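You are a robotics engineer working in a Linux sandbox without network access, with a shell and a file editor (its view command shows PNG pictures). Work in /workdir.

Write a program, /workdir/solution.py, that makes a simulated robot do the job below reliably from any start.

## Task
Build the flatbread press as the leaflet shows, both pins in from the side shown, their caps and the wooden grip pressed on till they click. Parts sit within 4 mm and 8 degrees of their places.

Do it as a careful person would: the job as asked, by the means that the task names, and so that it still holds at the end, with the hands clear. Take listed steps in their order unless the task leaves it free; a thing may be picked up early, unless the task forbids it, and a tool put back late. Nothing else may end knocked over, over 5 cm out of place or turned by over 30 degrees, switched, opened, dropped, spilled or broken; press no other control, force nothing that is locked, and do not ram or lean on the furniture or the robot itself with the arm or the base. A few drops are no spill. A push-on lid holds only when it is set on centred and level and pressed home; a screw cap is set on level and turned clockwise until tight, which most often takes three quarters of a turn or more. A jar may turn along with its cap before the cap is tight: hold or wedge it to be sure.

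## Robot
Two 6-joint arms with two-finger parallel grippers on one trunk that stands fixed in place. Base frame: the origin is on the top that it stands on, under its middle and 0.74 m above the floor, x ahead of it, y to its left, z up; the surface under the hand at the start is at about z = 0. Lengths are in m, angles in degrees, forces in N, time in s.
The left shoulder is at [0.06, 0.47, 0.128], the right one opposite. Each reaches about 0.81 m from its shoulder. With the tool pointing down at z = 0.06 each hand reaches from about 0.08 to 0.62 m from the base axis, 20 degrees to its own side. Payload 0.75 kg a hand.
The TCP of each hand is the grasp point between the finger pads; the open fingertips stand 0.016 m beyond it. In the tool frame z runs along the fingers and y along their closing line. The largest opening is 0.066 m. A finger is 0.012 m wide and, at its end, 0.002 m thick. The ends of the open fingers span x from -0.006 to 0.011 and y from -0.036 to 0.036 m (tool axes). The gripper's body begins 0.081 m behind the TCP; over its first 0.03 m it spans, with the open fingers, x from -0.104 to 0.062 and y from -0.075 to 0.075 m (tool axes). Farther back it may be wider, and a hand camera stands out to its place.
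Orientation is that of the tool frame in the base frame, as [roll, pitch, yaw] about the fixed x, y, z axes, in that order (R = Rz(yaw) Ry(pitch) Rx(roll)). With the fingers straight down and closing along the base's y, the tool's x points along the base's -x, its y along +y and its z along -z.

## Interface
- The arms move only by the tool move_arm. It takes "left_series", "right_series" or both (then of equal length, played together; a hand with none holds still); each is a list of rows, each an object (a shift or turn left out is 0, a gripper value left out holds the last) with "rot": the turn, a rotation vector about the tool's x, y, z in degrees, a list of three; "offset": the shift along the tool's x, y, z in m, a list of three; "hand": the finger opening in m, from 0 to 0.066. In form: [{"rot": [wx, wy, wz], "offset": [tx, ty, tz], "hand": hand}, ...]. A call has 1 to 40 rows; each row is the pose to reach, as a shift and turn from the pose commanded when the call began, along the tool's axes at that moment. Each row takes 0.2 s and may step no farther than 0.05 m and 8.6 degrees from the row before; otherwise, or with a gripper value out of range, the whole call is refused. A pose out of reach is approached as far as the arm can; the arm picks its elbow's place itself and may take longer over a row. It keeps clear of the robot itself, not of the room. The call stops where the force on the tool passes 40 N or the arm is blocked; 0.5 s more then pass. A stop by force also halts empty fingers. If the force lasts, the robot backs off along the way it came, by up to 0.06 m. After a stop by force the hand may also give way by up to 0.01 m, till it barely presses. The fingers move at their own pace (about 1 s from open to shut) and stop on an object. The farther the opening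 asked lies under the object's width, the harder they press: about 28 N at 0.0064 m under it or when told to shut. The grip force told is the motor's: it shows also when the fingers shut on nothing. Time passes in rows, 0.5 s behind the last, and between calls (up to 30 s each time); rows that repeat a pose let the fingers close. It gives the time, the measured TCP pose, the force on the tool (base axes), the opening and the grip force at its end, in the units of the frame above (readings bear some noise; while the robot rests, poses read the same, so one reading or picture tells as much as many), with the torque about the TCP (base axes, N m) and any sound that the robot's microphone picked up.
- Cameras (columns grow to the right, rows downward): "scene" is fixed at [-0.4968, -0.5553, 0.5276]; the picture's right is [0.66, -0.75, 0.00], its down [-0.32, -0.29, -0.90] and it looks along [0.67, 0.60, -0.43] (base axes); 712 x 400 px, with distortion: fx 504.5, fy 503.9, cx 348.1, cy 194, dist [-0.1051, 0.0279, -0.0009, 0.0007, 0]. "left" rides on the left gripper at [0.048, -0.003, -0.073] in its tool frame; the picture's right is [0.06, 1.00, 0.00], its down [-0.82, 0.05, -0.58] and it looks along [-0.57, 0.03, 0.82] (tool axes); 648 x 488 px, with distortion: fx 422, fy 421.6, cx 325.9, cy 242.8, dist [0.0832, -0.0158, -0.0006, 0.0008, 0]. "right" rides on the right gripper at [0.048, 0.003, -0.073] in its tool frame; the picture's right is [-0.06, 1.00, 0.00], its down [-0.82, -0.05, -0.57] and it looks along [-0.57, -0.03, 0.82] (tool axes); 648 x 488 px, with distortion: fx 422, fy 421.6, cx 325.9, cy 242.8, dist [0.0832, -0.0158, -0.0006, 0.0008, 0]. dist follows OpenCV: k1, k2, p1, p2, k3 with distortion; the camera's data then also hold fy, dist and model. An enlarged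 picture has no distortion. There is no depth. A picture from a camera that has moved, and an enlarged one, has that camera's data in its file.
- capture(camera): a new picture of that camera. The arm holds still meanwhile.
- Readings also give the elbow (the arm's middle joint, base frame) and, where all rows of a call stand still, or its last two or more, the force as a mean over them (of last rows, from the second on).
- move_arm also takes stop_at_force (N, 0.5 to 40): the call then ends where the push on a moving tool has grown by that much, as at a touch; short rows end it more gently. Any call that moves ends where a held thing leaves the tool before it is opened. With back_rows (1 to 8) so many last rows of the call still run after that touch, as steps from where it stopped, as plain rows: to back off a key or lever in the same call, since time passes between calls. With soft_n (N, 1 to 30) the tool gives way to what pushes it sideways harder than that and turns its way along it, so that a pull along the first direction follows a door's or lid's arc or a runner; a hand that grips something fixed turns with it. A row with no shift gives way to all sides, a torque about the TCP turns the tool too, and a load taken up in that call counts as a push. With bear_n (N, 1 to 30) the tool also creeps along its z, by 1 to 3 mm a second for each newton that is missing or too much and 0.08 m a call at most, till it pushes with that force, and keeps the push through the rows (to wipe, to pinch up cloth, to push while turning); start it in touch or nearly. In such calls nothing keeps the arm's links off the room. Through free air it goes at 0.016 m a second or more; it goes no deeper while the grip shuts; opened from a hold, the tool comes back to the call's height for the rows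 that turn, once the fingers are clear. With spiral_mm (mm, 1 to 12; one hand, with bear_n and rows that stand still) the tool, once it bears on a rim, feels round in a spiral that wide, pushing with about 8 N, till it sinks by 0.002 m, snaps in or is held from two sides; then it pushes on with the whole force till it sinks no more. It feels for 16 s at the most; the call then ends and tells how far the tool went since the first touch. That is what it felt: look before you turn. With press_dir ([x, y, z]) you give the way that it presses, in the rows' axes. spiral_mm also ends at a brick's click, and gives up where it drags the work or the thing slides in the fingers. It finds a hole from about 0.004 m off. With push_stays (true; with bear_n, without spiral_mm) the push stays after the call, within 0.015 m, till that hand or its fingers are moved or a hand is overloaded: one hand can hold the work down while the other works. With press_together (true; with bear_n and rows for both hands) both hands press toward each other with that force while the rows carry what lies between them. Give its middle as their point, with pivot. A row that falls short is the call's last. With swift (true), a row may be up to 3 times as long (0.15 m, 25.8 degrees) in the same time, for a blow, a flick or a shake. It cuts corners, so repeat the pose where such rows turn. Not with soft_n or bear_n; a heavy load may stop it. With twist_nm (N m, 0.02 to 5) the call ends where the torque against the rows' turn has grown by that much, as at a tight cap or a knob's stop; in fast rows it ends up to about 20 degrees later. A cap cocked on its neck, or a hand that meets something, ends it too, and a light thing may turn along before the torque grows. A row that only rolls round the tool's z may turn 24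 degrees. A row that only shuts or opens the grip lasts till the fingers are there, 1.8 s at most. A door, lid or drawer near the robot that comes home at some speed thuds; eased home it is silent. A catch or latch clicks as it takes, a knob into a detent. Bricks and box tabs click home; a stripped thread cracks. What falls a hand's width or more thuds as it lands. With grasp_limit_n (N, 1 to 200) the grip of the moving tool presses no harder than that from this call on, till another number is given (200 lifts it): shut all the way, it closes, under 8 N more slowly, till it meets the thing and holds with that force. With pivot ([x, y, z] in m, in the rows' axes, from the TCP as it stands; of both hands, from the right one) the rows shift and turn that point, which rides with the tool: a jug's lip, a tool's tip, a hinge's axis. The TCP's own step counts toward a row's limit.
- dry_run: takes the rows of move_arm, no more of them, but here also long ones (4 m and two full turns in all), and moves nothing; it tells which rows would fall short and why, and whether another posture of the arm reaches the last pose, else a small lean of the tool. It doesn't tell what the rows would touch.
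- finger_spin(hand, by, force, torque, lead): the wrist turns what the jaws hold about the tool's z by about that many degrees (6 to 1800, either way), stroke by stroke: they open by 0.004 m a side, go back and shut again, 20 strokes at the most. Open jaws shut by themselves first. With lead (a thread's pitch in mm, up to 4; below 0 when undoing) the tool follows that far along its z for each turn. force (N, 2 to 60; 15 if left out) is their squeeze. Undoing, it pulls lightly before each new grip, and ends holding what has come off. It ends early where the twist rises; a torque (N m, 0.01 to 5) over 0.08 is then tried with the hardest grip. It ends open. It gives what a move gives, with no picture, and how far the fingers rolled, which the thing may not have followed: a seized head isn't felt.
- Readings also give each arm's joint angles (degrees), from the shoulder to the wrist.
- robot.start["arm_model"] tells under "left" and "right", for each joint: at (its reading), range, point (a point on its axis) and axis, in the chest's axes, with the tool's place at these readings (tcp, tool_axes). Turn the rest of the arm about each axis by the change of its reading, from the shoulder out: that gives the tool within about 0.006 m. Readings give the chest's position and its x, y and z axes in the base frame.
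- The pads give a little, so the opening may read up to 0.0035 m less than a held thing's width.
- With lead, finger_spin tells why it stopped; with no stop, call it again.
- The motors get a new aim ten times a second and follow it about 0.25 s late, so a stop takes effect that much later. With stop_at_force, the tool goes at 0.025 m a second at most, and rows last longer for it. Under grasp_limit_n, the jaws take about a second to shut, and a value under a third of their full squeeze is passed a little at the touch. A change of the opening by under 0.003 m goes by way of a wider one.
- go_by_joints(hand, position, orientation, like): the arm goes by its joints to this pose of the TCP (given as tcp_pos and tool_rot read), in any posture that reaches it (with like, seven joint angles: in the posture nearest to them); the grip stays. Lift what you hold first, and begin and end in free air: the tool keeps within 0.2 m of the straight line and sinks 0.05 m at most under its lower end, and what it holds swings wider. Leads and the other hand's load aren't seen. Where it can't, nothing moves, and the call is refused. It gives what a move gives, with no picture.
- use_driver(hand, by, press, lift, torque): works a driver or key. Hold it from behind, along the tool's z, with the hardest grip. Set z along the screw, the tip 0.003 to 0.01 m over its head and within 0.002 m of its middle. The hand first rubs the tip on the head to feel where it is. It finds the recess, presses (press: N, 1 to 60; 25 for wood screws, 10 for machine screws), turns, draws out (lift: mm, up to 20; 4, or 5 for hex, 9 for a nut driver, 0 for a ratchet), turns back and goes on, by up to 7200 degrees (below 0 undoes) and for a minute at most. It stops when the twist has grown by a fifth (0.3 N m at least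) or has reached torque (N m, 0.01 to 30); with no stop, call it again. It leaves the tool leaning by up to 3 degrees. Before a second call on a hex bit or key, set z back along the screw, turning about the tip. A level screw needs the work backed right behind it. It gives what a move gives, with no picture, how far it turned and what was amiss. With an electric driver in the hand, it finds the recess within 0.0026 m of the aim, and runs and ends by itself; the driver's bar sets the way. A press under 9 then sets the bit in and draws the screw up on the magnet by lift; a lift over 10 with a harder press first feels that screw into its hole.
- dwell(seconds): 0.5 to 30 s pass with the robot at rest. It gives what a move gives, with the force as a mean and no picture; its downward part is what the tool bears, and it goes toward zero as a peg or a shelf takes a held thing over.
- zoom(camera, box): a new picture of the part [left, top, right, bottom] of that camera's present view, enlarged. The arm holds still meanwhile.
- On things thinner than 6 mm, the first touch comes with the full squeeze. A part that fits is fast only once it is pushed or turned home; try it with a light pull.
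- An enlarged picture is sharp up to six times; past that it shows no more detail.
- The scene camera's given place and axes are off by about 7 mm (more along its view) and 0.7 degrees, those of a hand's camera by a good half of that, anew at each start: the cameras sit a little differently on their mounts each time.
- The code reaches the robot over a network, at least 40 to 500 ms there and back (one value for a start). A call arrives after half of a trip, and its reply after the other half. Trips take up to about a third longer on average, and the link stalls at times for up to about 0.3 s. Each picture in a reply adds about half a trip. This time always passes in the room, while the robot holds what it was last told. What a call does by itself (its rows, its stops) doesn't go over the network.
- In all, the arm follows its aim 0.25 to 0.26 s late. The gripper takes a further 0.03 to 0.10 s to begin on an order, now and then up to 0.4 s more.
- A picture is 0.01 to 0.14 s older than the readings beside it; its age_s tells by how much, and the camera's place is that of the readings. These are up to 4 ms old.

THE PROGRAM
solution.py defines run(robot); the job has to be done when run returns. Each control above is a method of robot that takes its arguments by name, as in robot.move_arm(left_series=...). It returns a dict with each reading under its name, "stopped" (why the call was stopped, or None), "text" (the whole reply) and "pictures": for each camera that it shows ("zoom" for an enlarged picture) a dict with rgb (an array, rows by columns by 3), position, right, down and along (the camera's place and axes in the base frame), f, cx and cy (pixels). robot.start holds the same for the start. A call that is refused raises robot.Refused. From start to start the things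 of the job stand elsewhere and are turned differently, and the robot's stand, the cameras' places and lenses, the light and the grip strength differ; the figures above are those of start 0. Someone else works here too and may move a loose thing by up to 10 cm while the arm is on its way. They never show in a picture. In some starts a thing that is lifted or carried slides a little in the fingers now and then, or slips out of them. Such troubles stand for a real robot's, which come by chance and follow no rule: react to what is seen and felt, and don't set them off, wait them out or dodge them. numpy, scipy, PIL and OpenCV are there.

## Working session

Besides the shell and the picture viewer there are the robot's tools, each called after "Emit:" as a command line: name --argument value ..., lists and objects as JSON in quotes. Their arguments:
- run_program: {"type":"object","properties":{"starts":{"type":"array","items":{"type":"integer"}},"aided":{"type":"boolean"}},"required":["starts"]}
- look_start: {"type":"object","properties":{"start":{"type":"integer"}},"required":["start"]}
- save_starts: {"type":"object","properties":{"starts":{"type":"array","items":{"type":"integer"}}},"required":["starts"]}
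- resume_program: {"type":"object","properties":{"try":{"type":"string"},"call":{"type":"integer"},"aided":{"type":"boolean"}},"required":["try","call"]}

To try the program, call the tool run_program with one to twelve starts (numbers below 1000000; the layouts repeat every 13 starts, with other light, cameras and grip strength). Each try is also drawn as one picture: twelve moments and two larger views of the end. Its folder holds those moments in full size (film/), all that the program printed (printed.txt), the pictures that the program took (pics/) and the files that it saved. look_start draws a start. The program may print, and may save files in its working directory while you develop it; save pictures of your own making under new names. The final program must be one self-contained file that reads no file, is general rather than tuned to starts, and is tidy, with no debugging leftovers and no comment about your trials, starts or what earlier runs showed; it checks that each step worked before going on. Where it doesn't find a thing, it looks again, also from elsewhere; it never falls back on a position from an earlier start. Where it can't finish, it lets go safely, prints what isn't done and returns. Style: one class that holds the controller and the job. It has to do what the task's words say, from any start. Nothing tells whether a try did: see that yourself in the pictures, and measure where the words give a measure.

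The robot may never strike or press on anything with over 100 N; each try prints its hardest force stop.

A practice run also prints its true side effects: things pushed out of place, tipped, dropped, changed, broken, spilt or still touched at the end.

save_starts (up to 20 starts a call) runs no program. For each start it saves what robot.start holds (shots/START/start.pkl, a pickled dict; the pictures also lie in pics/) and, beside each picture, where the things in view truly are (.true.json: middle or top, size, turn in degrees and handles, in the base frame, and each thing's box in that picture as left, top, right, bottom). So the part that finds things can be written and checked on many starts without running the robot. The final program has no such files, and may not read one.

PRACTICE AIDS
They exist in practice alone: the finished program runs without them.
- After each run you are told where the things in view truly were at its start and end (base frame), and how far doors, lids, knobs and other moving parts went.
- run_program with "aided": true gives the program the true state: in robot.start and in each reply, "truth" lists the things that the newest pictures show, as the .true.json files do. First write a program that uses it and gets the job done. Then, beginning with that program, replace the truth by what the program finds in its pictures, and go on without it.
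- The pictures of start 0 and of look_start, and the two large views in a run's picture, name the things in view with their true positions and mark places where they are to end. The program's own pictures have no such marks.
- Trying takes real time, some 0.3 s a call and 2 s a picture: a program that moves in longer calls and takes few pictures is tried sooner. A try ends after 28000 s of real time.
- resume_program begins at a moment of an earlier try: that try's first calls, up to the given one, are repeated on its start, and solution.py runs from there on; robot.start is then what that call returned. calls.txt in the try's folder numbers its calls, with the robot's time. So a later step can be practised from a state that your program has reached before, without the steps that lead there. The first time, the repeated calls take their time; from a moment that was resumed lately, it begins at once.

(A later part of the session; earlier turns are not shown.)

View /tmp/m.png

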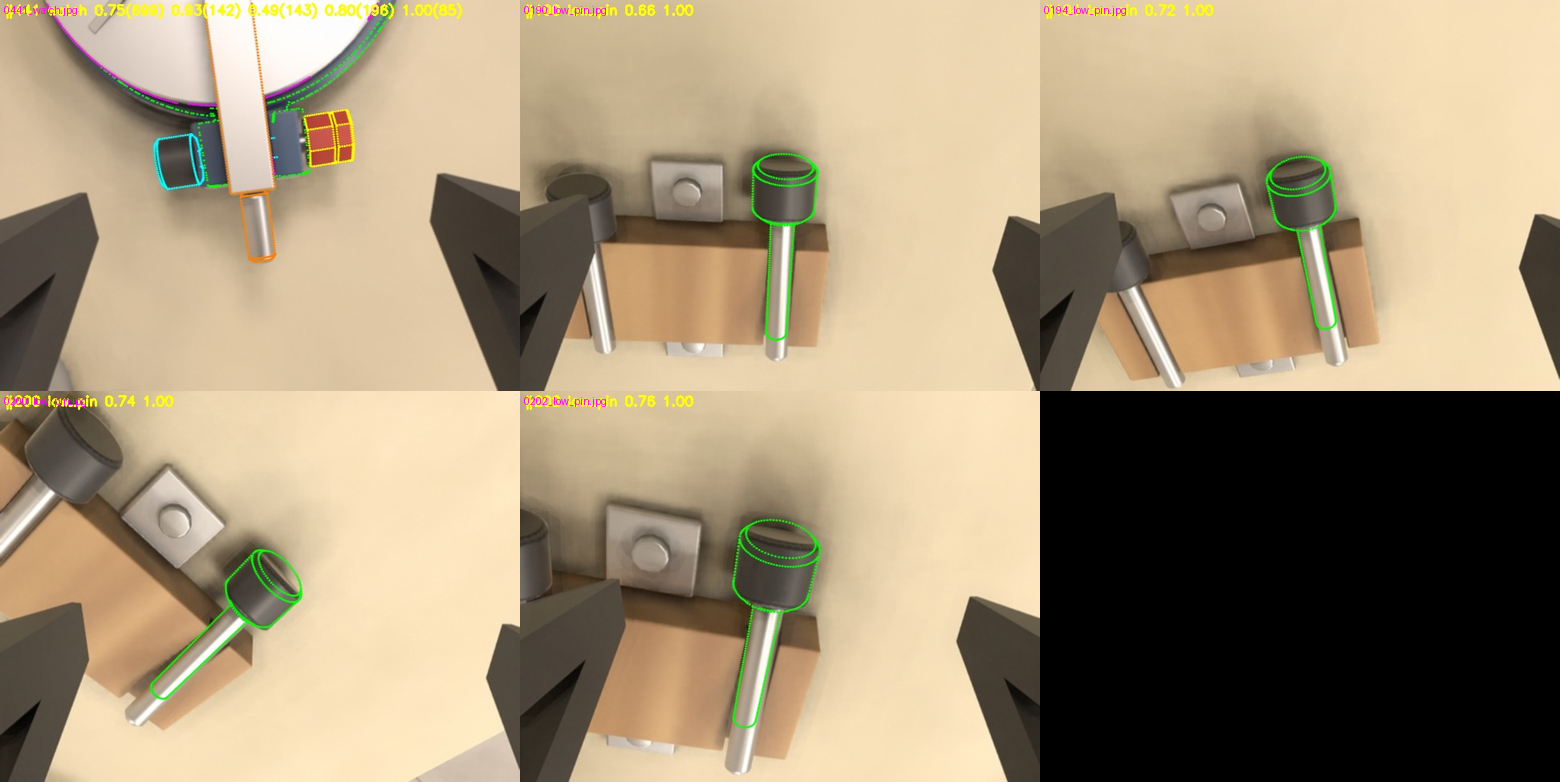

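```bash
cd /workdir; ls; wc -l src/*; cat src/a_geom.py src/b_parts.py
```

```text
dev
old
pics
runs
shots
solution.py
src
start0
  173 src/a_geom.py
  194 src/b_parts.py
   85 src/c_arm.py
  265 src/d_vision.py
  263 src/e_move.py
  219 src/f_look.py
  129 src/g_hold.py
  139 src/h_site.py
  296 src/i_steps.py
 1763 total
"""Builds the flatbread press with two arms, guided by shapes fitted to the camera pictures."""
import re
from functools import lru_cache
from heapq import heappop, heappush
from itertools import accumulate, groupby, product, takewhile
from types import SimpleNamespace as Bag

import cv2
import numpy as np
from scipy.optimize import least_squares
from scipy.spatial import ConvexHull
from scipy.spatial.transform import Rotation

MM = 0.001
DEG = np.pi / 180
EYE = np.eye(4)
inv = np.linalg.inv
norm = np.linalg.norm


# ---------------------------------------------------------------- poses

def pose(position=(0, 0, 0), rotation=np.eye(3)):
    T = np.eye(4)
    T[:3, :3], T[:3, 3] = rotation, position
    return T


def shift(x=0.0, y=0.0, z=0.0):
    """A shift given in millimetres."""
    return pose((x * MM, y * MM, z * MM))


def turn(axis, degrees):
    return from_twist(np.eye(6)[3 + "xyz".index(axis)] * degrees * DEG)


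def on_table(x, y, yaw, z=0.0):
    return pose((x, y, z)) @ turn("z", yaw)


def pointing(heading, tilt=0):
    """The tool with its camera facing the heading and its fingers down, leaning ahead by the tilt."""
    return turn("z", heading) @ turn("y", 180 - tilt)


def apply(T, points):
    return np.asarray(points, float) @ T[..., :3, :3].swapaxes(-1, -2) + (T[:3, 3] if T.ndim == 2 else T[:, None, :3, 3])


def from_twist(v):
    return pose(v[:3], cv2.Rodrigues(np.array(v[3:], float))[0])


def to_twist(T):
    return np.concatenate([T[..., :3, 3], Rotation.from_matrix(T[..., :3, :3]).as_rotvec()], -1)


def apart(A, B):
    """Distance in millimetres and angle in degrees between two poses."""
    twist = to_twist(inv(A) @ B)
    return norm(twist[..., :3], axis=-1) / MM, norm(twist[..., 3:], axis=-1) / DEG


def adjoint(T):
    R = T[:3, :3]
    return np.block([[R, np.cross(T[:3, 3], R.T).T], [np.zeros((3, 3)), R]])


def yaw_of(T):
    return np.arctan2(T[1, 0], T[0, 0]) / DEG


def wrap(degrees):
    return (degrees + 180) % 360 - 180


def unit(v):
    return v / (norm(v, axis=-1, keepdims=True) + 1e-12)


def spread(mm, degrees):
    """Six standard deviations of a pose, from millimetres and degrees."""
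    return np.r_[np.ones(3) * mm * MM, np.ones(3) * degrees * DEG]


# ---------------------------------------------------------------- shapes (given in mm)

def solid(points, rounding=0.0, trust=1.0):
    """A convex body: its planes, and its edges with the normals of the faces beside them."""
    points = np.asarray(points, float) * MM
    hull = ConvexHull(points)
    normals, edges = hull.equations[:, :3], {}
    for i, (corners, neighbours) in enumerate(zip(hull.simplices, hull.neighbors)):
        for k, j in enumerate(neighbours):
            if i < j and normals[i] @ normals[j] < 0.99999:
                a, b = sorted(np.delete(corners, k))
                edges[a, b] = np.r_[points[a], points[b], normals[i], normals[j]]
    first = np.unique(hull.equations.round(5) + 0.0, axis=0, return_index=True)[1]
    return Bag(points=points, planes=hull.equations[first], rounding=rounding * MM, trust=trust,
               edges=np.array([edges[k] for k in sorted(edges)]))


def block(xs, ys, zs, rounding=0.5, trust=1.0):
    return solid(list(product(xs, ys, zs)), rounding, trust)


def lathe(profile, sides, axis="x", trust=1.0):
    """A round or polygonal body from (place along the axis, radius) pairs."""
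    angles = (np.arange(sides) + 0.5) * 2 * np.pi / sides
    points = np.array([(h, r * np.cos(a), r * np.sin(a)) for h, r in profile for a in angles])
    return solid(points if axis == "x" else points[:, [1, 2, 0]], trust=trust)


def rod(a, b, radius):
    u, v = np.linalg.svd([np.subtract(b, a)])[2][1:]
    return solid([end + radius * (u * np.cos(t) + v * np.sin(t)) for end in (a, b) for t in np.arange(10) * np.pi / 5])


def line(points, normal, trust):
    """Edges that lie in a flat face."""
    points = np.asarray(points, float) * MM
    return Bag(edges=np.c_[points[:-1], points[1:], np.tile(normal, (len(points) - 1, 2))], rounding=0.0, trust=trust, planes=None)


def rim(centre, normal, radius, sides=24):
    """The mouth of a level hole."""
    angles = (np.arange(sides + 1) + 0.5)[:, None] * 2 * np.pi / sides
    return line(centre + radius * (np.cos(angles) * np.cross(normal, (0, 0, 1)) + np.sin(angles) * (0, 0, 1)), normal, 0.6)


def shape(*pieces, spacing=0.97):
    """Joins solids and lines into one shape with points strewn along all its edges."""
    rows = []
    for k, piece in enumerate(pieces):
        for a, b, n1, n2 in piece.edges.reshape(-1, 4, 3):
            count = int(norm(b - a) / (spacing * MM)) + 1
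            along = (np.arange(count)[:, None] + 0.5) / count
            rest = np.r_[unit(b - a), n1, n2, piece.rounding, piece.trust, k, piece.planes is None]
            rows.append(np.c_[a + along * (b - a), np.tile(rest, (count, 1))])
    rows = np.vstack(rows)
    n1, n2 = rows[:, 6:9], rows[:, 9:12]
    bend = (n1 * n2).sum(1)
    solids = [(k, piece) for k, piece in enumerate(pieces) if piece.planes is not None]
    skin = np.vstack([piece.points for _, piece in solids] + [rows[:, :3]])
    return Bag(core=rows[:, :3] - rows[:, 12:13] * (n1 + n2) / (1 + bend[:, None]), tangent=rows[:, 3:6], n1=n1, n2=n2,
               rounding=rows[:, 12], trust=rows[:, 13], owner=rows[:, 14], sharp=(bend < 0.8) | (rows[:, 15] > 0),
               solids=solids, skin=skin[np.unique(np.floor(skin / (9 * MM)), axis=0, return_index=True)[1]])


def gap(form, placed, points, far=0.04):
    """How far each point lies outside the placed shape, up to a distance that counts as far."""
    local, result = apply(inv(placed), points), np.full(len(points), far)
    close = np.flatnonzero(((local > form.skin.min(0) - far) & (local < form.skin.max(0) + far)).all(1))
    for _, piece in form.solids:
        box = np.maximum(piece.points.min(0) - local[close], local[close] - piece.points.max(0)).max(1)
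        near = close[box < far]
        result[near] = np.minimum(result[near], np.maximum(
            box[box < far], (local[near] @ piece.planes[:, :3].T + piece.planes[:, 3]).max(1)))
    return result


def hidden(form, eye, points, margin=0.0, owner=None):
    """Which of the points (in the shape's frame) lie behind one of its solids."""
    result = np.zeros(len(points), bool)
    for k, piece in form.solids:
        start = piece.planes[:, :3] @ eye + piece.planes[:, 3] - margin
        slope = (points - eye) @ piece.planes[:, :3].T
        crossing = -start / np.where(np.abs(slope) < 1e-12, 1e-12, slope)
        enter = np.where(slope < 0, crossing, 0).max(1)
        leave = np.where(slope < 0, 1, crossing).min(1)
        result |= (enter < np.minimum(leave, 1)) & (True if owner is None else owner != k)
    return result


# ---------------------------------------------------------------- the parts and the robot (mm)
# Each part's x is its working direction: to the low fork, the lug, the peg, the tip or the bore's mouth.

OPEN = 66
FORK, CHEEK = 96.8, 19.9
LOW_HOLE, HIGH_HOLE, LUG_HOLE = 34.7, 54.1, 14.7
PEG_ROOT, PEG_END, PIN_TIP = 209.4, 235.4, 62.0


def base_shape():
    pieces = [lathe([(8, 78), (10, 80), (18, 80), (20, 78)], 72, "z", trust=0.6)]
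    for end, height in ((1, LOW_HOLE), (-1, HIGH_HOLE)):
        pieces.append(block((end * 70, end * 108), (-15.7, 15.7), (8.5, 18), trust=0.3))
        for side in (1, -1):
            pieces.append(block((end * 85, end * 108.6), (side * 9, side * CHEEK), (8, height + 11.8)))
            pieces.append(rim((end * FORK, side * CHEEK, height), (0, side, 0), 4.5))
    return shape(*pieces)


def plate_shape():
    return shape(lathe([(0, 76), (4.9, 76)], 72, "z"), block((-50.3, 106.8), (-8, 8), (3, 26)),
                 *[rim((FORK, 8 * side, LUG_HOLE), (0, side, 0), 4.5) for side in (1, -1)])


def lever_shape():
    form = shape(block((-10.6, PEG_ROOT), (-8, 8), (-8, 8)),
                 lathe([(PEG_ROOT, 3.7), (PEG_ROOT + 1.4, 5.1), (PEG_END - 1.4, 5.1), (PEG_END, 3.7)], 32),
                 *[rim((0, 8 * side, 0), (0, side, 0), 4.6) for side in (1, -1)])
    form.trust *= np.where((np.abs(form.core[:, 0] - 100 * MM) < 90 * MM), 0.2, 1)    # only its ends tell where it lies lengthwise
    return form


def pin_shape():
    return shape(lathe([(-8, 8.6), (-6.6, 10), (6.6, 10), (8, 8.6)], 32),
                 lathe([(8, 2.8), (9, 3.8), (PIN_TIP - 1, 3.8), (PIN_TIP, 2.8)], 32))


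def socket_shape(half, groove, radius, bore, chamfer):
    """An eight-sided cap or grip: a solid piece and a bored piece with a groove between them."""
    pieces = [lathe([(a, radius - c), (a + c, radius), (b - c, radius), (b, radius - c)], 8)
              for a, b, c in ((-half, groove, chamfer), (groove, half, 0.7))]
    return shape(*pieces, rim((half, 0, 0), (1, 0, 0), bore, 8))


def on_leaflet(across, up):
    """A point of the printed face, from its lower edge's middle; the leaflet's x points to its back."""
    return up * np.cos(60 * DEG), across, 3 + up * np.sin(60 * DEG)


def leaflet_shape():
    rules = [((-200, up), (200, up)) for up in (94, 181, 268)] + [((0, 8), (0, 94))]
    rules += [((across, 94), (across, 268)) for across in (-100, 0, 100)]
    rules += [((-210, 0), (210, 0), (210, 300), (-210, 300), (-210, 0))]
    stand = [(x, y, z) for y in (-210, 210) for x, z in ((2, 0), (152, 262), (193, 0))]
    normal = (-np.sin(60 * DEG), 0, np.cos(60 * DEG))
    return shape(solid(stand, trust=0.0), *[line([on_leaflet(*p) for p in rule], normal, 1.0) for rule in rules], spacing=9)


def finger_pieces(side, opening):
    """One finger and its knuckle at an opening in millimetres, in the tool's frame."""
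    tip = [(x, side * (opening / 2 + y), 16) for x in (-0.9, 9) for y in (-0.1, 1.8)]
    root = [(x, side * (opening / 2 + y), -45) for x in (-23.6, 21) for y in (6.3, 29)]
    knuckle = [(x, side * (opening / 2 + y), z) for y in (9, 45) for x, z in ((19, -33), (28, -45), (28, -70), (3, -70))]
    return solid(tip + root), solid(knuckle, trust=0.0)


@lru_cache(maxsize=None)
def finger_shape(opening):
    return shape(*finger_pieces(1, opening), *finger_pieces(-1, opening), spacing=8)


def fingertip_shape(opening):
    """The fingers with only the outline of their ends to be looked for in pictures."""
    form = shape(*finger_pieces(1, opening), *finger_pieces(-1, opening))
    form.trust, form.sharp = form.trust * (form.core[:, 2] > -30 * MM), np.zeros_like(form.sharp)
    return form


def stand_shape(chains):
    """The trunk with its mast, and the feet of the arms."""
    feet = [rod((x, y, 0), (x, y, top), radius) for x, y in (chain.points[0, :2] / MM for chain in chains)
            for top, radius in ((15, 122), (80, 74), (150, 56))]
    return shape(rod((0, 0, 0), (0, 0, 42), 52), rod((0, 0, 0), (0, 0, 110), 37), rod((0, 0, 100), (-135, 0, 600), 22),
                 *feet, spacing=50)


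GRIPPER = shape(block((-26, 26), (-75, 75), (-100, -70)), block((-104, -48), (-24, 24), (-140, -100)),
                block((38, 62), (-11, 11), (-92, -66)), block((-40, 22), (-24, 24), (-150, -100)),
                block((-22, 22), (-36, 36), (-225, -150)), spacing=14)

# rests: the ways in which the part comes to rest on the table; middle: of its bulk; width: between the fingers;
# colour: bounds of its tones against the table's; area: bounds of its patch seen from above, in mm².
GREY = (-42, -18, 8), (60, 6, 33)
KINDS = {
    "base": Bag(form=base_shape(), rests=[EYE], middle=(0, 0, 20), size=220, match=0.72, width=39.8,
                colour=((-150, -150, 34), (20, -8, 300)), area=(7000, 45000)),
    "plate": Bag(form=plate_shape(), rests=[EYE], middle=(3, 0, 8), size=180, match=0.72, width=16, colour=GREY, area=(8000, 28000)),
    "lever": Bag(form=lever_shape(), rests=[shift(z=8)], middle=(110, 0, 0), size=246, match=0.6, width=16, colour=GREY, area=(1500, 8000)),
    "pin": Bag(form=pin_shape(), rests=[shift(z=16), shift(z=10.7) @ turn("y", 6.5)], middle=(0, 0, 0), size=70, match=0.72, width=20,
               colour=((-300, -18, 6), (-45, 10, 33)), area=(120, 900)),
    "cap": Bag(form=socket_shape(9, -2.2, 10.55, 4.45, 0.6), rests=[shift(z=9.75)], middle=(0, 0, 0), size=25, match=0.72, width=19.5,
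               colour=((-150, 52, -40), (20, 300, 40)), area=(150, 1400)),
    "grip": Bag(form=socket_shape(34, 6.6, 13, 5.75, 1.4), rests=[shift(z=12)], middle=(0, 0, 0), size=68, match=0.72, width=24,
                colour=((-80, 13, -70), (20, 48, -10)), area=(900, 3600)),
    "rest": Bag(form=shape(block((8, 54), (-46, 46), (-16, 3)), block((-12, 74), (-11, 11), (-16, -8)), spacing=9)),
    "leaflet": Bag(form=leaflet_shape()),
}
PARTS = "base", "plate", "low pin", "low cap", "lever", "high pin", "high cap", "grip"


def kind(name):
    return KINDS[name.split()[-1]]


def lying(place):
    """How freely a part that rests like this may lie elsewhere on its support."""
    upright = np.arange(3) == np.abs(place[2, :3]).argmax()
    return spread(np.where(upright, 0.3, 30), np.where(upright, 20, 0.3))


PAD = shift(3.5, 0, 10)    # the middle of the finger pads' ends


def grasp(point, heading=0, tilt=0):
    """The tool's pose in a part's frame, with the pads round a point of it (mm)."""
    return shift(*point) @ pointing(heading, tilt) @ inv(PAD)


# Where each part belongs on its mate, and so in the base's frame.
MATES = {"plate": ("base", shift(z=20)), "lever": ("base", shift(-FORK, 0, HIGH_HOLE)),
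         "grip": ("lever", shift(PEG_ROOT + 34) @ turn("z", 180))}
for hinge, hole in (("low", (FORK, 0, LOW_HOLE)), ("high", (-FORK, 0, HIGH_HOLE))):
    MATES[hinge + " pin"] = "base", shift(*hole) @ shift(y=-CHEEK - 8) @ turn("z", 90)
    MATES[hinge + " cap"] = hinge + " pin", shift(PIN_TIP - 0.5) @ turn("z", 180)
SEATS = {"base": EYE}
for part_name in PARTS[1:]:
    SEATS[part_name] = SEATS[MATES[part_name][0]] @ MATES[part_name][1]

# pads, heading, tilts: how the fingers take the part, the plainest first; rolls: how it may be turned about its axis;
# nose: the point that meets its mate first; tail: the point steered after that; axis: the way it goes in;
# mouth, stop: how far from its seat the two meet, and the guiding ends; sight: how well it must be lined up;
# play: how it may lie once it is mounted; fit: how far its nose may then be off its seat.
ROLLS = 0, 15, -15, 30, -30
HANDLING = {
    "plate": Bag(pads=(9, 0, 19), heading=0, tilts=(0, -10, 10, 20, -20), rolls=(0,), nose=(FORK, 0, LUG_HOLE), tail=(FORK, 0, LUG_HOLE),
                 axis=(0, 0, -1), mouth=23.5, stop=2.5, sight=(1.5, 0.5, 9), fit=(1.6, 2, 1.5),
                 play=spread((2, 2, 0.2), (0.2, 0.2, 2))),
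    "lever": Bag(pads=(104, 0, 2), heading=180, tilts=(0, -10, 10, 20, -20), rolls=(0,), nose=(0, 0, 0), tail=(0, 0, 0),
                 axis=(0, 0, -1), mouth=20, stop=2.5, sight=(1.5, 0.5, 9), fit=(1.6, 2, 1.5),
                 play=spread((2, 1, 0.3), (0.3, 0.2, 3))),
    "pin": Bag(pads=(-3, 0, -2), heading=0, tilts=(10, 5, 0), rolls=ROLLS, nose=(PIN_TIP, 0, 0), tail=(0, 0, 0),
               axis=(1, 0, 0), mouth=54, stop=2.5, sight=(9, 0.7, 0.7), fit=(4.5, 3, 3),
               play=spread((5, 0.4, 0.5), (0.1, 0.5, 0.5))),
    "cap": Bag(pads=(-1, 0, 1), heading=0, tilts=(25, 20, 30, 35, 15, 40, 10), rolls=ROLLS, nose=(9, 0, 0), tail=(5, 0, 0),
               axis=(1, 0, 0), mouth=9.5, stop=5.5, sight=(9, 0.6, 0.6), fit=(3.5, 3, 3),
               play=spread((3, 0.5, 0.5), (30, 1, 1))),
    "grip": Bag(pads=(-8, 0, 0), heading=0, tilts=(15, 0, -15, 30, -30), rolls=(0,), nose=(34, 0, 0), tail=(0, 0, 0),
                axis=(1, 0, 0), mouth=26, stop=3.5, sight=(9, 0.6, 0.6), fit=(3, 3, 3),
                play=spread((5, 0.5, 0.5), (20, 0.5, 0.5))),
}

# Poses of the nearly shut hand whose fingertips back a pin's head, in the pin's frame.
NARROW = 7
BRACES = [(tip, shift(-8) @ turn("x", roll) @ pointing(heading, tilt) @ pose(-tip))
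          for tip, heading, tilts in ((np.array((-0.9, 0, 16)) * MM, 0, (40, 50)), (np.array((9, 0, 16)) * MM, 180, (-25, -35)))
          for roll in ROLLS + (45, -45) for tilt in tilts]


@lru_cache(maxsize=None)
def press_shape(mounted):
    """The base with the mounted parts in their seats."""
    return shape(*[solid(apply(SEATS[name], piece.points) / MM, piece.rounding / MM, piece.trust * (1 if name == "base" else 0.2))
                   for name in ("base", *mounted) for _, piece in kind(name).form.solids], spacing=2)


def handling(name):
    return HANDLING[name.split()[-1]]


def grasps_of(name):
    how = handling(name)
    return np.array([grasp(how.pads, how.heading, tilt) for tilt in how.tilts])


def short_of(name, distance):
    """The shift that leaves a part so many mm short of its seat."""
    return shift(*np.multiply(handling(name).axis, -distance))


def stroke(end, turned, driven):
    """How the base moves when it is dragged by one fork (end 1: the low one): like a cart with its axle beyond the middle."""
    return shift(-end * 55) @ turn("z", turned) @ shift(end * 55 + driven)
```

```bash
cd /workdir; cat src/c_arm.py src/d_vision.py
```

```text
# ---------------------------------------------------------------- arm kinematics

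PLAY = np.array([0.3, 0.65, 0.46, 0.18, 0.15, 0.25]) * DEG    # how far friction lets each joint trail its aim
CREEP = np.array([0.035, 0.03, 0.08, 0.2, 0.15, 0.01])        # share of that lag that it makes up in a second
STIFFNESS = np.array([1.0, 2.5, 2.6, 1.6, 0.5, 0.5]) / DEG    # of the joints, in N m for each radian


def read_pose(reply, hand):
    return pose(reply[hand + "_tcp_pos"], Rotation.from_euler("xyz", reply[hand + "_tool_rot"], degrees=True).as_matrix())


def make_chain(start, hand):
    """The arm's six working joints as lines in the base frame, at the start's readings."""
    model = start["arm_model"][hand]
    chest = pose(start["chest position"], np.array(start["chest axes"]).T)
    used = [k for k, (low, high) in enumerate(model["range"]) if high > low]
    points = apply(chest, np.array(model["point"])[used])
    axes = unit(np.array(model["axis"])[used] @ chest[:3, :3].T)
    twists = np.zeros((6, 4, 4))
    twists[:, :3, :3], twists[:, :3, 3] = np.cross(np.eye(3), axes[:, None]), np.cross(points, axes)
    shoulder, elbow, wrist = points[[1, 2, 4]] / MM
    bones = [(k, shape(rod(a, b, 38), spacing=25)) for k, a, b in ((1, (shoulder + elbow) / 2, elbow), (2, elbow, wrist))]
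    return Bag(used=used, at=np.array(model["at"])[used] * DEG, limits=np.array(model["range"])[used].T * DEG,
               points=points, axes=axes, twists=twists, bones=bones, tool=read_pose(start, hand))


def forward(chain, joints):
    """The tool's pose and the motion of each link, for one set of joint angles or many."""
    angle = (joints - chain.at)[..., None, None]
    steps = EYE + np.sin(angle) * chain.twists + (1 - np.cos(angle)) * (chain.twists @ chain.twists)
    links = np.array(list(accumulate(np.moveaxis(steps, -3, 0), np.matmul)))
    return links[5] @ chain.tool, links


def jacobian(chain, joints):
    """The tool's twist, in its own axes, for a turn of each joint."""
    tool, links = forward(chain, joints)
    local = np.moveaxis(inv(tool) @ links, 0, -3)
    axes, points = ((local[..., :3, :3] @ v[..., None])[..., 0] for v in (chain.axes, chain.points))
    return np.concatenate([np.cross(points + local[..., :3, 3], axes), axes], -1).swapaxes(-1, -2)


def solve_joints(chain, goals, joints):
    """Joint angles near the given ones that put the tool at each goal, and whether they do."""
    joints = joints + np.zeros(goals.shape[:-2] + (6,))
    for _ in range(16):
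        error = to_twist(inv(forward(chain, joints)[0]) @ goals)
        found = np.abs(error).max(-1) < 2e-5
        if found.all():
            break
        J = jacobian(chain, joints)
        step = np.linalg.solve(J.swapaxes(-1, -2) @ J + 1e-6 * np.eye(6), J.swapaxes(-1, -2) @ error[..., None])[..., 0]
        joints = joints + step / np.maximum(1, np.abs(step).max(-1, keepdims=True) / 0.3)
    return joints, found


def first_guess(chain, goals):
    """An elbow-up posture turned toward each goal."""
    joints = np.array([0, 0, 80, 0, 100, 0]) * DEG + np.zeros(goals.shape[:-2] + (6,))
    wrist = (goals @ inv(chain.tool) @ np.r_[chain.points[4], 1])[..., :3] - chain.points[0]
    joints[..., 0] = np.arctan2(wrist[..., 1], wrist[..., 0]) * chain.axes[0, 2]
    rest = inv(forward(chain, joints)[0]) @ goals
    roll = np.arctan2(rest[..., 1, 0] - rest[..., 0, 1], rest[..., 0, 0] + rest[..., 1, 1])
    joints[..., 5] = roll * (chain.axes[5] @ chain.tool[:3, 2])
    return joints


def freedom(chain, joints):
    """Degrees left to the nearest joint limit, or to a stretched elbow or wrist."""
    low, high = chain.limits + np.array([[0, 0, 18, 75, 0, 0], [0, 0, 0, -75, 0, 0]]) * DEG
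    low[4] = 12 * DEG
    return np.minimum(joints - low, high - joints).min(-1) / DEG


def between(corners, step=1.5):
    """Joint angles along straight stretches between the corners, a few degrees apart."""
    return np.vstack([corners[:1]] + [np.linspace(a, b, int(np.abs(b - a).max() / (step * DEG)) + 2)[1:]
                                      for a, b in zip(corners, corners[1:])])


def yielded(lead, play, seconds):
    """How far joints turn whose aims lead them by so much."""
    return lead - np.clip(lead, -play, play) * (1 - CREEP) ** seconds


# ---------------------------------------------------------------- pictures

TABLE_GRID = np.mgrid[-40:70, -50:50, 0:1].reshape(3, 110, 100).transpose(1, 2, 0) * 0.01


def camera_pose(picture):
    u, _, vt = np.linalg.svd(np.c_[picture["right"], picture["down"], picture["along"]])
    return pose(picture["position"], u @ vt)


def make_view(picture, rig, mount, **more):
    """A picture with its lens, and its camera's place on the rig (a hand or the room) that carries it."""
    image = cv2.GaussianBlur(picture["rgb"].astype(np.float32), (0, 0), 0.8)
    return Bag(rig=rig, mount=mount, image=image, size=image.shape[1::-1],
               focal=np.array([picture["f"], picture.get("fy", picture["f"])]),
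               centre=np.array([picture["cx"], picture["cy"]]), dist=np.array(picture.get("dist", np.zeros(5)), float), **more)


def tones(rgb):
    """Lightness, redness and blueness on a scale on which shadows count for little."""
    return np.log(rgb + 20) @ np.array([[25, 130, 0], [25, -130, -130], [25, 0, 130]], np.float32)


def project(view, points):
    """Pixels of points given in the camera's frame."""
    flat = np.clip(points[..., :2] / np.maximum(points[..., 2:], 1e-3), -1.3, 1.3)
    x, y = flat[..., 0], flat[..., 1]
    k1, k2, p1, p2, k3 = view.dist
    r2 = x * x + y * y
    gain = 1 + r2 * (k1 + r2 * (k2 + r2 * k3))
    bent = np.stack([x * gain + 2 * p1 * x * y + p2 * (r2 + 2 * x * x),
                     y * gain + 2 * p2 * x * y + p1 * (r2 + 2 * y * y)], -1)
    return bent * view.focal + view.centre


def onto_level(view, camera, pixels, height):
    """Where the rays through the pixels meet a level plane, and how far that is from the camera."""
    flat = cv2.undistortPoints(((np.reshape(pixels, (-1, 2)) - view.centre) / view.focal)[:, None], np.eye(3), view.dist)[:, 0]
    rays = np.c_[flat, np.ones(len(flat))] @ camera[:3, :3].T
    depth = (camera[2, 3] - height) / np.maximum(-rays[:, 2], 0.05)
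    return camera[:3, 3] + rays * depth[:, None], depth


def inside(view, pixels, margin=3):
    return ((pixels > margin) & (pixels < np.array(view.size) - 1 - margin)).all(-1)


def sample(image, pixels):
    pixels = np.asarray(pixels, np.float32)
    return cv2.remap(image, pixels[..., 0], pixels[..., 1], cv2.INTER_LINEAR, borderMode=cv2.BORDER_REPLICATE)


def outline(form, view, placed, others=(), most=260):
    """The shape's edge points that the camera sees; poses are in the camera's frame."""
    eye = inv(placed)[:3, 3]
    ray = unit(eye - form.core)
    face1, face2 = (form.n1 * ray).sum(1), (form.n2 * ray).sum(1)
    border = face1 * face2 <= 0
    index = np.flatnonzero((border | (form.sharp & (np.minimum(face1, face2) > 0.12))) & (form.trust > 0))
    shown = inside(view, project(view, apply(placed, form.core[index])))
    share = form.trust[index] @ shown / max(form.trust[index].sum(), 1)
    index = index[shown]
    index = index[(np.arange(len(index)) * 0.618034) % 1 < 1.5 * most / max(len(index), 1)]
    middle = unit(form.n1[index] + form.n2[index])
    side = unit(np.cross(form.tangent[index], ray[index]))
    side *= np.where((side * middle).sum(1) < 0, -1, 1)[:, None]
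    points = form.core[index] + form.rounding[index, None] * np.where(border[index, None], side, middle)
    seen = ~hidden(form, eye, points + 0.2 * MM * middle, 0.1 * MM, form.owner[index])
    facing = form.trust[index] @ seen
    for other, where, margin in others:
        seen &= ~hidden(other, inv(where)[:3, 3], apply(inv(where) @ placed, points), margin)
    index, points, side = index[seen], points[seen], side[seen]
    pixels = project(view, apply(placed, points))
    normal = unit(project(view, apply(placed, points + 1e-4 * form.tangent[index])) - pixels)[:, ::-1] * (1, -1)
    return Bag(points=points, pixels=pixels, normal=normal, trust=form.trust[index] * np.where(border[index], 1.0, 0.4),
               share=share * form.trust[index].sum() / max(facing, 1))


def outlines(view, poses):
    """The name, outline and pixels per mm of each body in a view; a body with a margin only hides others."""
    camera = inv(poses[view.rig] @ view.mount)
    for body in view.bodies:
        name, form, margin = body
        if margin is None:
            others = [(b[1], camera @ poses[b[0]], b[2] or 0.3 * MM) for b in view.bodies if b is not body]
            edge = outline(form, view, camera @ poses[name], others)
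            if len(edge.points) > 5:
                yield name, edge, view.focal[0] * MM / np.median(apply(camera @ poses[name], edge.points)[:, 2])


def find_edges(view, edge, reach):
    """The three best steps of colour across each edge point: their offsets in pixels and their strengths."""
    offsets = np.arange(-reach - 3, reach + 4)
    along = edge.normal[:, ::-1] * (1, -1)
    across = edge.pixels[:, None] + offsets[:, None] * edge.normal[:, None]
    profile = sum(sample(view.image, across + k * along[:, None]) for k in (-3, -1.5, 0, 1.5, 3)) / 5
    shade = tones(profile)
    step = norm(shade[:, 2:] - shade[:, :-2], axis=2) * inside(view, across[:, 1:-1], 0)
    here = step[:, 2:-2]
    strength = np.where((here >= step[:, 1:-3]) & (here > step[:, 3:-1]), here, 0)
    best = np.argsort(-strength, axis=1)[:, :3]
    strength = np.take_along_axis(strength, best, 1)
    worth = np.clip((strength - 2.5) / 9, 0, 1) * (strength / np.maximum(strength[:, :1], 1e-6)) ** 0.75
    window = best[..., None] + np.arange(5)
    rise = ((profile[:, 2:] - profile[:, :-2]) ** 2).sum(2)[np.arange(len(across))[:, None, None], window] ** 1.5 + 1e-6
    return (rise * offsets[1 + window]).sum(2) / rise.sum(2), worth


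def fit_poses(poses, views, ties, reaches):
    """Moves the named poses till the edges of each view's bodies lie on those in its picture.

    A view's bodies are (pose name, shape, margin).
    ties: (name, parent name or None, expected pose in the parent, spread).
    reaches: how far to look for an edge in each round, in mm.
    Gives the poses, and for each rig and body its counts of matched and of all edge points.
    """
    poses, column = dict(poses), {name: 6 * k for k, name in enumerate(poses)}
    for reach_mm in reaches:
        groups = []
        for view in views:
            for name, edge, scale in outlines(view, poses):
                reach = int(np.clip(reach_mm * scale, 3, 70))
                groups.append((view, name, edge, scale, reach, *find_edges(view, edge, reach)))
        for narrow in (0.6, 0.4, 0.25, 0.17):
            H, g = np.zeros((6 * len(poses),) * 2), np.zeros(6 * len(poses))
            counts = {pair: np.zeros(2) for pair in product(poses, poses)}
            for view, name, edge, scale, reach, offsets, worth in groups:
                placed = inv(poses[view.rig] @ view.mount) @ poses[name]
                points = apply(placed, edge.points)
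                miss = offsets - ((project(view, points) - edge.pixels) * edge.normal).sum(1)[:, None]
                noise = np.hypot(0.4, 0.12 * scale)
                weight = worth / (1 + (miss / max(narrow * reach, 1.5 * noise)) ** 2) ** 2
                pick = np.arange(len(miss)), weight.argmax(1)
                counts[view.rig, name] += edge.trust @ ((worth[pick] > 0.15) & (np.abs(miss[pick]) < 3 * noise)), edge.trust.sum()
                weight = weight[pick] * edge.trust * min(1, 60 / len(miss)) / noise ** 2
                pull = np.c_[edge.normal, -(edge.normal * points[:, :2]).sum(1) / points[:, 2]] * view.focal[0] / points[:, 2:]
                J = np.zeros((len(miss), len(g)))
                for key, frame, sign in ((name, placed, 1), (view.rig, inv(view.mount), -1)):
                    local = pull @ frame[:3, :3]
                    J[:, column[key]:column[key] + 6] += sign * np.c_[local, np.cross(apply(inv(frame), points), local)]
                H += J.T @ (J * weight[:, None])
                g += J.T @ (weight * miss[pick])
            for name, parent, expected, sigma in ties:
                relative = inv(poses[parent]) @ poses[name] if parent else poses[name]
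                J = np.zeros((6, len(g)))
                J[:, column[name]:column[name] + 6] = np.eye(6)
                if parent:
                    J[:, column[parent]:column[parent] + 6] = -adjoint(inv(relative))
                error = inv(expected) @ relative
                J[:3] = error[:3, :3] @ J[:3]
                H += J.T @ (J / sigma[:, None] ** 2)
                g -= J.T @ (to_twist(error) / sigma ** 2)
            step = np.linalg.solve(H, g)
            poses = {name: T @ from_twist(step[column[name]:column[name] + 6]) for name, T in poses.items()}
    return Bag(poses=poses, counts=counts)


def match(fit, view, *names):
    """The share of the bodies' edge points that lie on edges of a view's picture."""
    hits, total = sum(fit.counts[view.rig, name] for name in names)
    return hits / max(total, 8)


def edge_maps(view, shrink):
    """For eight directions, how clearly an edge runs near each pixel of the shrunk picture."""
    small = tones(cv2.resize(view.image, None, fx=1 / shrink, fy=1 / shrink, interpolation=cv2.INTER_AREA))
    gx, gy = (cv2.Sobel(small, cv2.CV_32F, *order, scale=0.25) for order in ((1, 0), (0, 1)))
    maps = []
    for angle in np.arange(8) * np.pi / 8:
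        across = norm(gx * np.cos(angle) + gy * np.sin(angle), axis=2)
        along = norm(gy * np.cos(angle) - gx * np.sin(angle), axis=2)
        clear = np.sqrt(np.clip((across - 1.5 * along - 3) / 50, 0, 1)).astype(np.float32)
        maps.append(cv2.GaussianBlur(cv2.dilate(clear, np.ones((3, 3))), (0, 0), 1.0))
    return np.array(maps)


def direction_bins(normal):
    return np.round(np.arctan2(normal[..., 1], normal[..., 0]) * 8 / np.pi).astype(int) % 8


def best_slide(maps, shrink, edges, radius):
    """The shift in pixels, up to the radius, that lays outlines best on the picture's edges, and its score."""
    r = int(radius / shrink) + 1
    padded = np.pad(maps, ((0, 0), (r, r + 1), (r, r + 1)))
    total = np.zeros((2 * r + 1, 2 * r + 1), np.float32)
    for edge in edges:
        for k, (u, v), trust in zip(direction_bins(edge.normal), (edge.pixels / shrink).astype(int), edge.trust):
            total += trust * padded[k, v:v + 2 * r + 1, u:u + 2 * r + 1]
    v, u = np.unravel_index(total.argmax(), total.shape)
    return np.array([u - r, v - r]) * shrink, total.max() / max(sum(edge.trust.sum() for edge in edges), 8)


def best_shift(view, poses, names, radius):
    """The shift across the line of sight, up to a radius in mm, that lays some bodies best on a picture's edges."""
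    seen = [(edge, scale) for name, edge, scale in outlines(view, poses) if name in names]
    if not seen:
        return np.zeros(3)
    scale = max(seen, key=lambda entry: entry[0].trust.sum())[1]
    shrink = max(1, 0.6 * scale)
    slide = best_slide(edge_maps(view, shrink), shrink, [edge for edge, _ in seen], radius * scale)[0]
    return (poses[view.rig] @ view.mount)[:3, :2] @ slide / scale * MM


def free_pixels(view):
    """The picture's pixels that the hand's own fingers leave free."""
    rows, columns = np.mgrid[2:view.size[1]:4, 2:view.size[0]:4]
    rays = np.c_[(np.c_[columns.ravel(), rows.ravel()] - view.centre) / view.focal, np.ones(rows.size)]
    covered = hidden(finger_shape(round(view.width)), view.mount[:3, 3], apply(view.mount, rays), 2 * MM)
    return cv2.resize(covered.reshape(rows.shape).astype(np.uint8), view.size) == 0


def against_table(view):
    """The picture's tones less those of the table, which is the yellowest wide surface in it."""
    shade = tones(view.image)
    free = shade[free_pixels(view)][::7]
    return shade - np.median(free[np.abs(free[:, 2] - np.percentile(free[:, 2], 25)) < 3], 0)


def patches(view, camera, part):
    """Where on the table the patches lie that have a part's colour and about its size, largest first."""
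    shade = against_table(view)
    mask = ((shade > part.colour[0]) & (shade < part.colour[1])).all(2) & free_pixels(view)
    _, _, stats, centres = cv2.connectedComponentsWithStats(cv2.morphologyEx(mask.astype(np.uint8), cv2.MORPH_OPEN, np.ones((4, 4))))
    if len(stats) == 1:
        return []
    spots, depth = onto_level(view, camera, centres[1:], part.rests[0][2, 3] + part.middle[2] * MM)
    area = stats[1:, cv2.CC_STAT_AREA] * (depth / view.focal[0] / MM) ** 2
    return [spots[k] for k in np.argsort(-area) if part.area[0] < area[k] < part.area[1] and depth[k] < 0.55][:5]


def shows_bore(view, seen, half):
    """Whether the end of a cap or grip that faces the camera has a dark hole; None if no end faces it well."""
    eye = (inv(seen) @ view.mount)[:3, 3]
    if abs(eye[0]) - half * MM < 0.25 * norm(eye):
        return None
    angles = np.arange(16) * np.pi / 8
    rings = [[(np.sign(eye[0]) * half, r * np.cos(a), r * np.sin(a)) for a in angles] for r in (2, 7.5)]
    inner, outer = np.median(tones(sample(view.image, project(view, apply(inv(view.mount) @ seen, np.array(rings) * MM))))[..., 0], 1)
    return outer - inner


def leaflet_place(bare):
    """The leaflet's pose: where its footprint best fills a bay in the map of bare table."""
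    cells, best = np.mgrid[-25:26, -25:26, 0:1].reshape(3, 51, 51).transpose(1, 2, 0) * 10, (-np.inf, None)
    for yaw in range(0, 360, 2):
        back, aside, _ = apply(turn("z", -yaw), cells).transpose(2, 0, 1)
        outside = np.maximum(np.abs(back - 70) - 70, np.abs(aside) - 210)
        border = (outside > 3) & (outside < 25) & (back < 120)
        kernel = np.where(outside < -3, -4, border * np.where(np.abs(aside) > 210, 2, 1))
        score = cv2.filter2D(bare, -1, kernel.astype(np.float32), borderType=cv2.BORDER_CONSTANT)
        if score.max() > best[0]:
            best = score.max(), on_table(*TABLE_GRID.reshape(-1, 3)[score.argmax(), :2], yaw)
    return best[1]


def bare_table(view, camera):
    """Which cells of the table's grid a view shows to be bare."""
    shade = against_table(view)
    plain = (np.abs(shade[..., 1:]) < (12, 7)).all(2) & (shade[..., 0] > -45) & free_pixels(view)
    points = apply(inv(camera), TABLE_GRID)
    pixels = project(view, points)
    shown = inside(view, pixels) & (points[..., 2] > 0.05) & (norm(points, axis=2) < 0.6)
    return sample(cv2.erode(plain.astype(np.float32), np.ones((5, 5))), pixels) * shown
```

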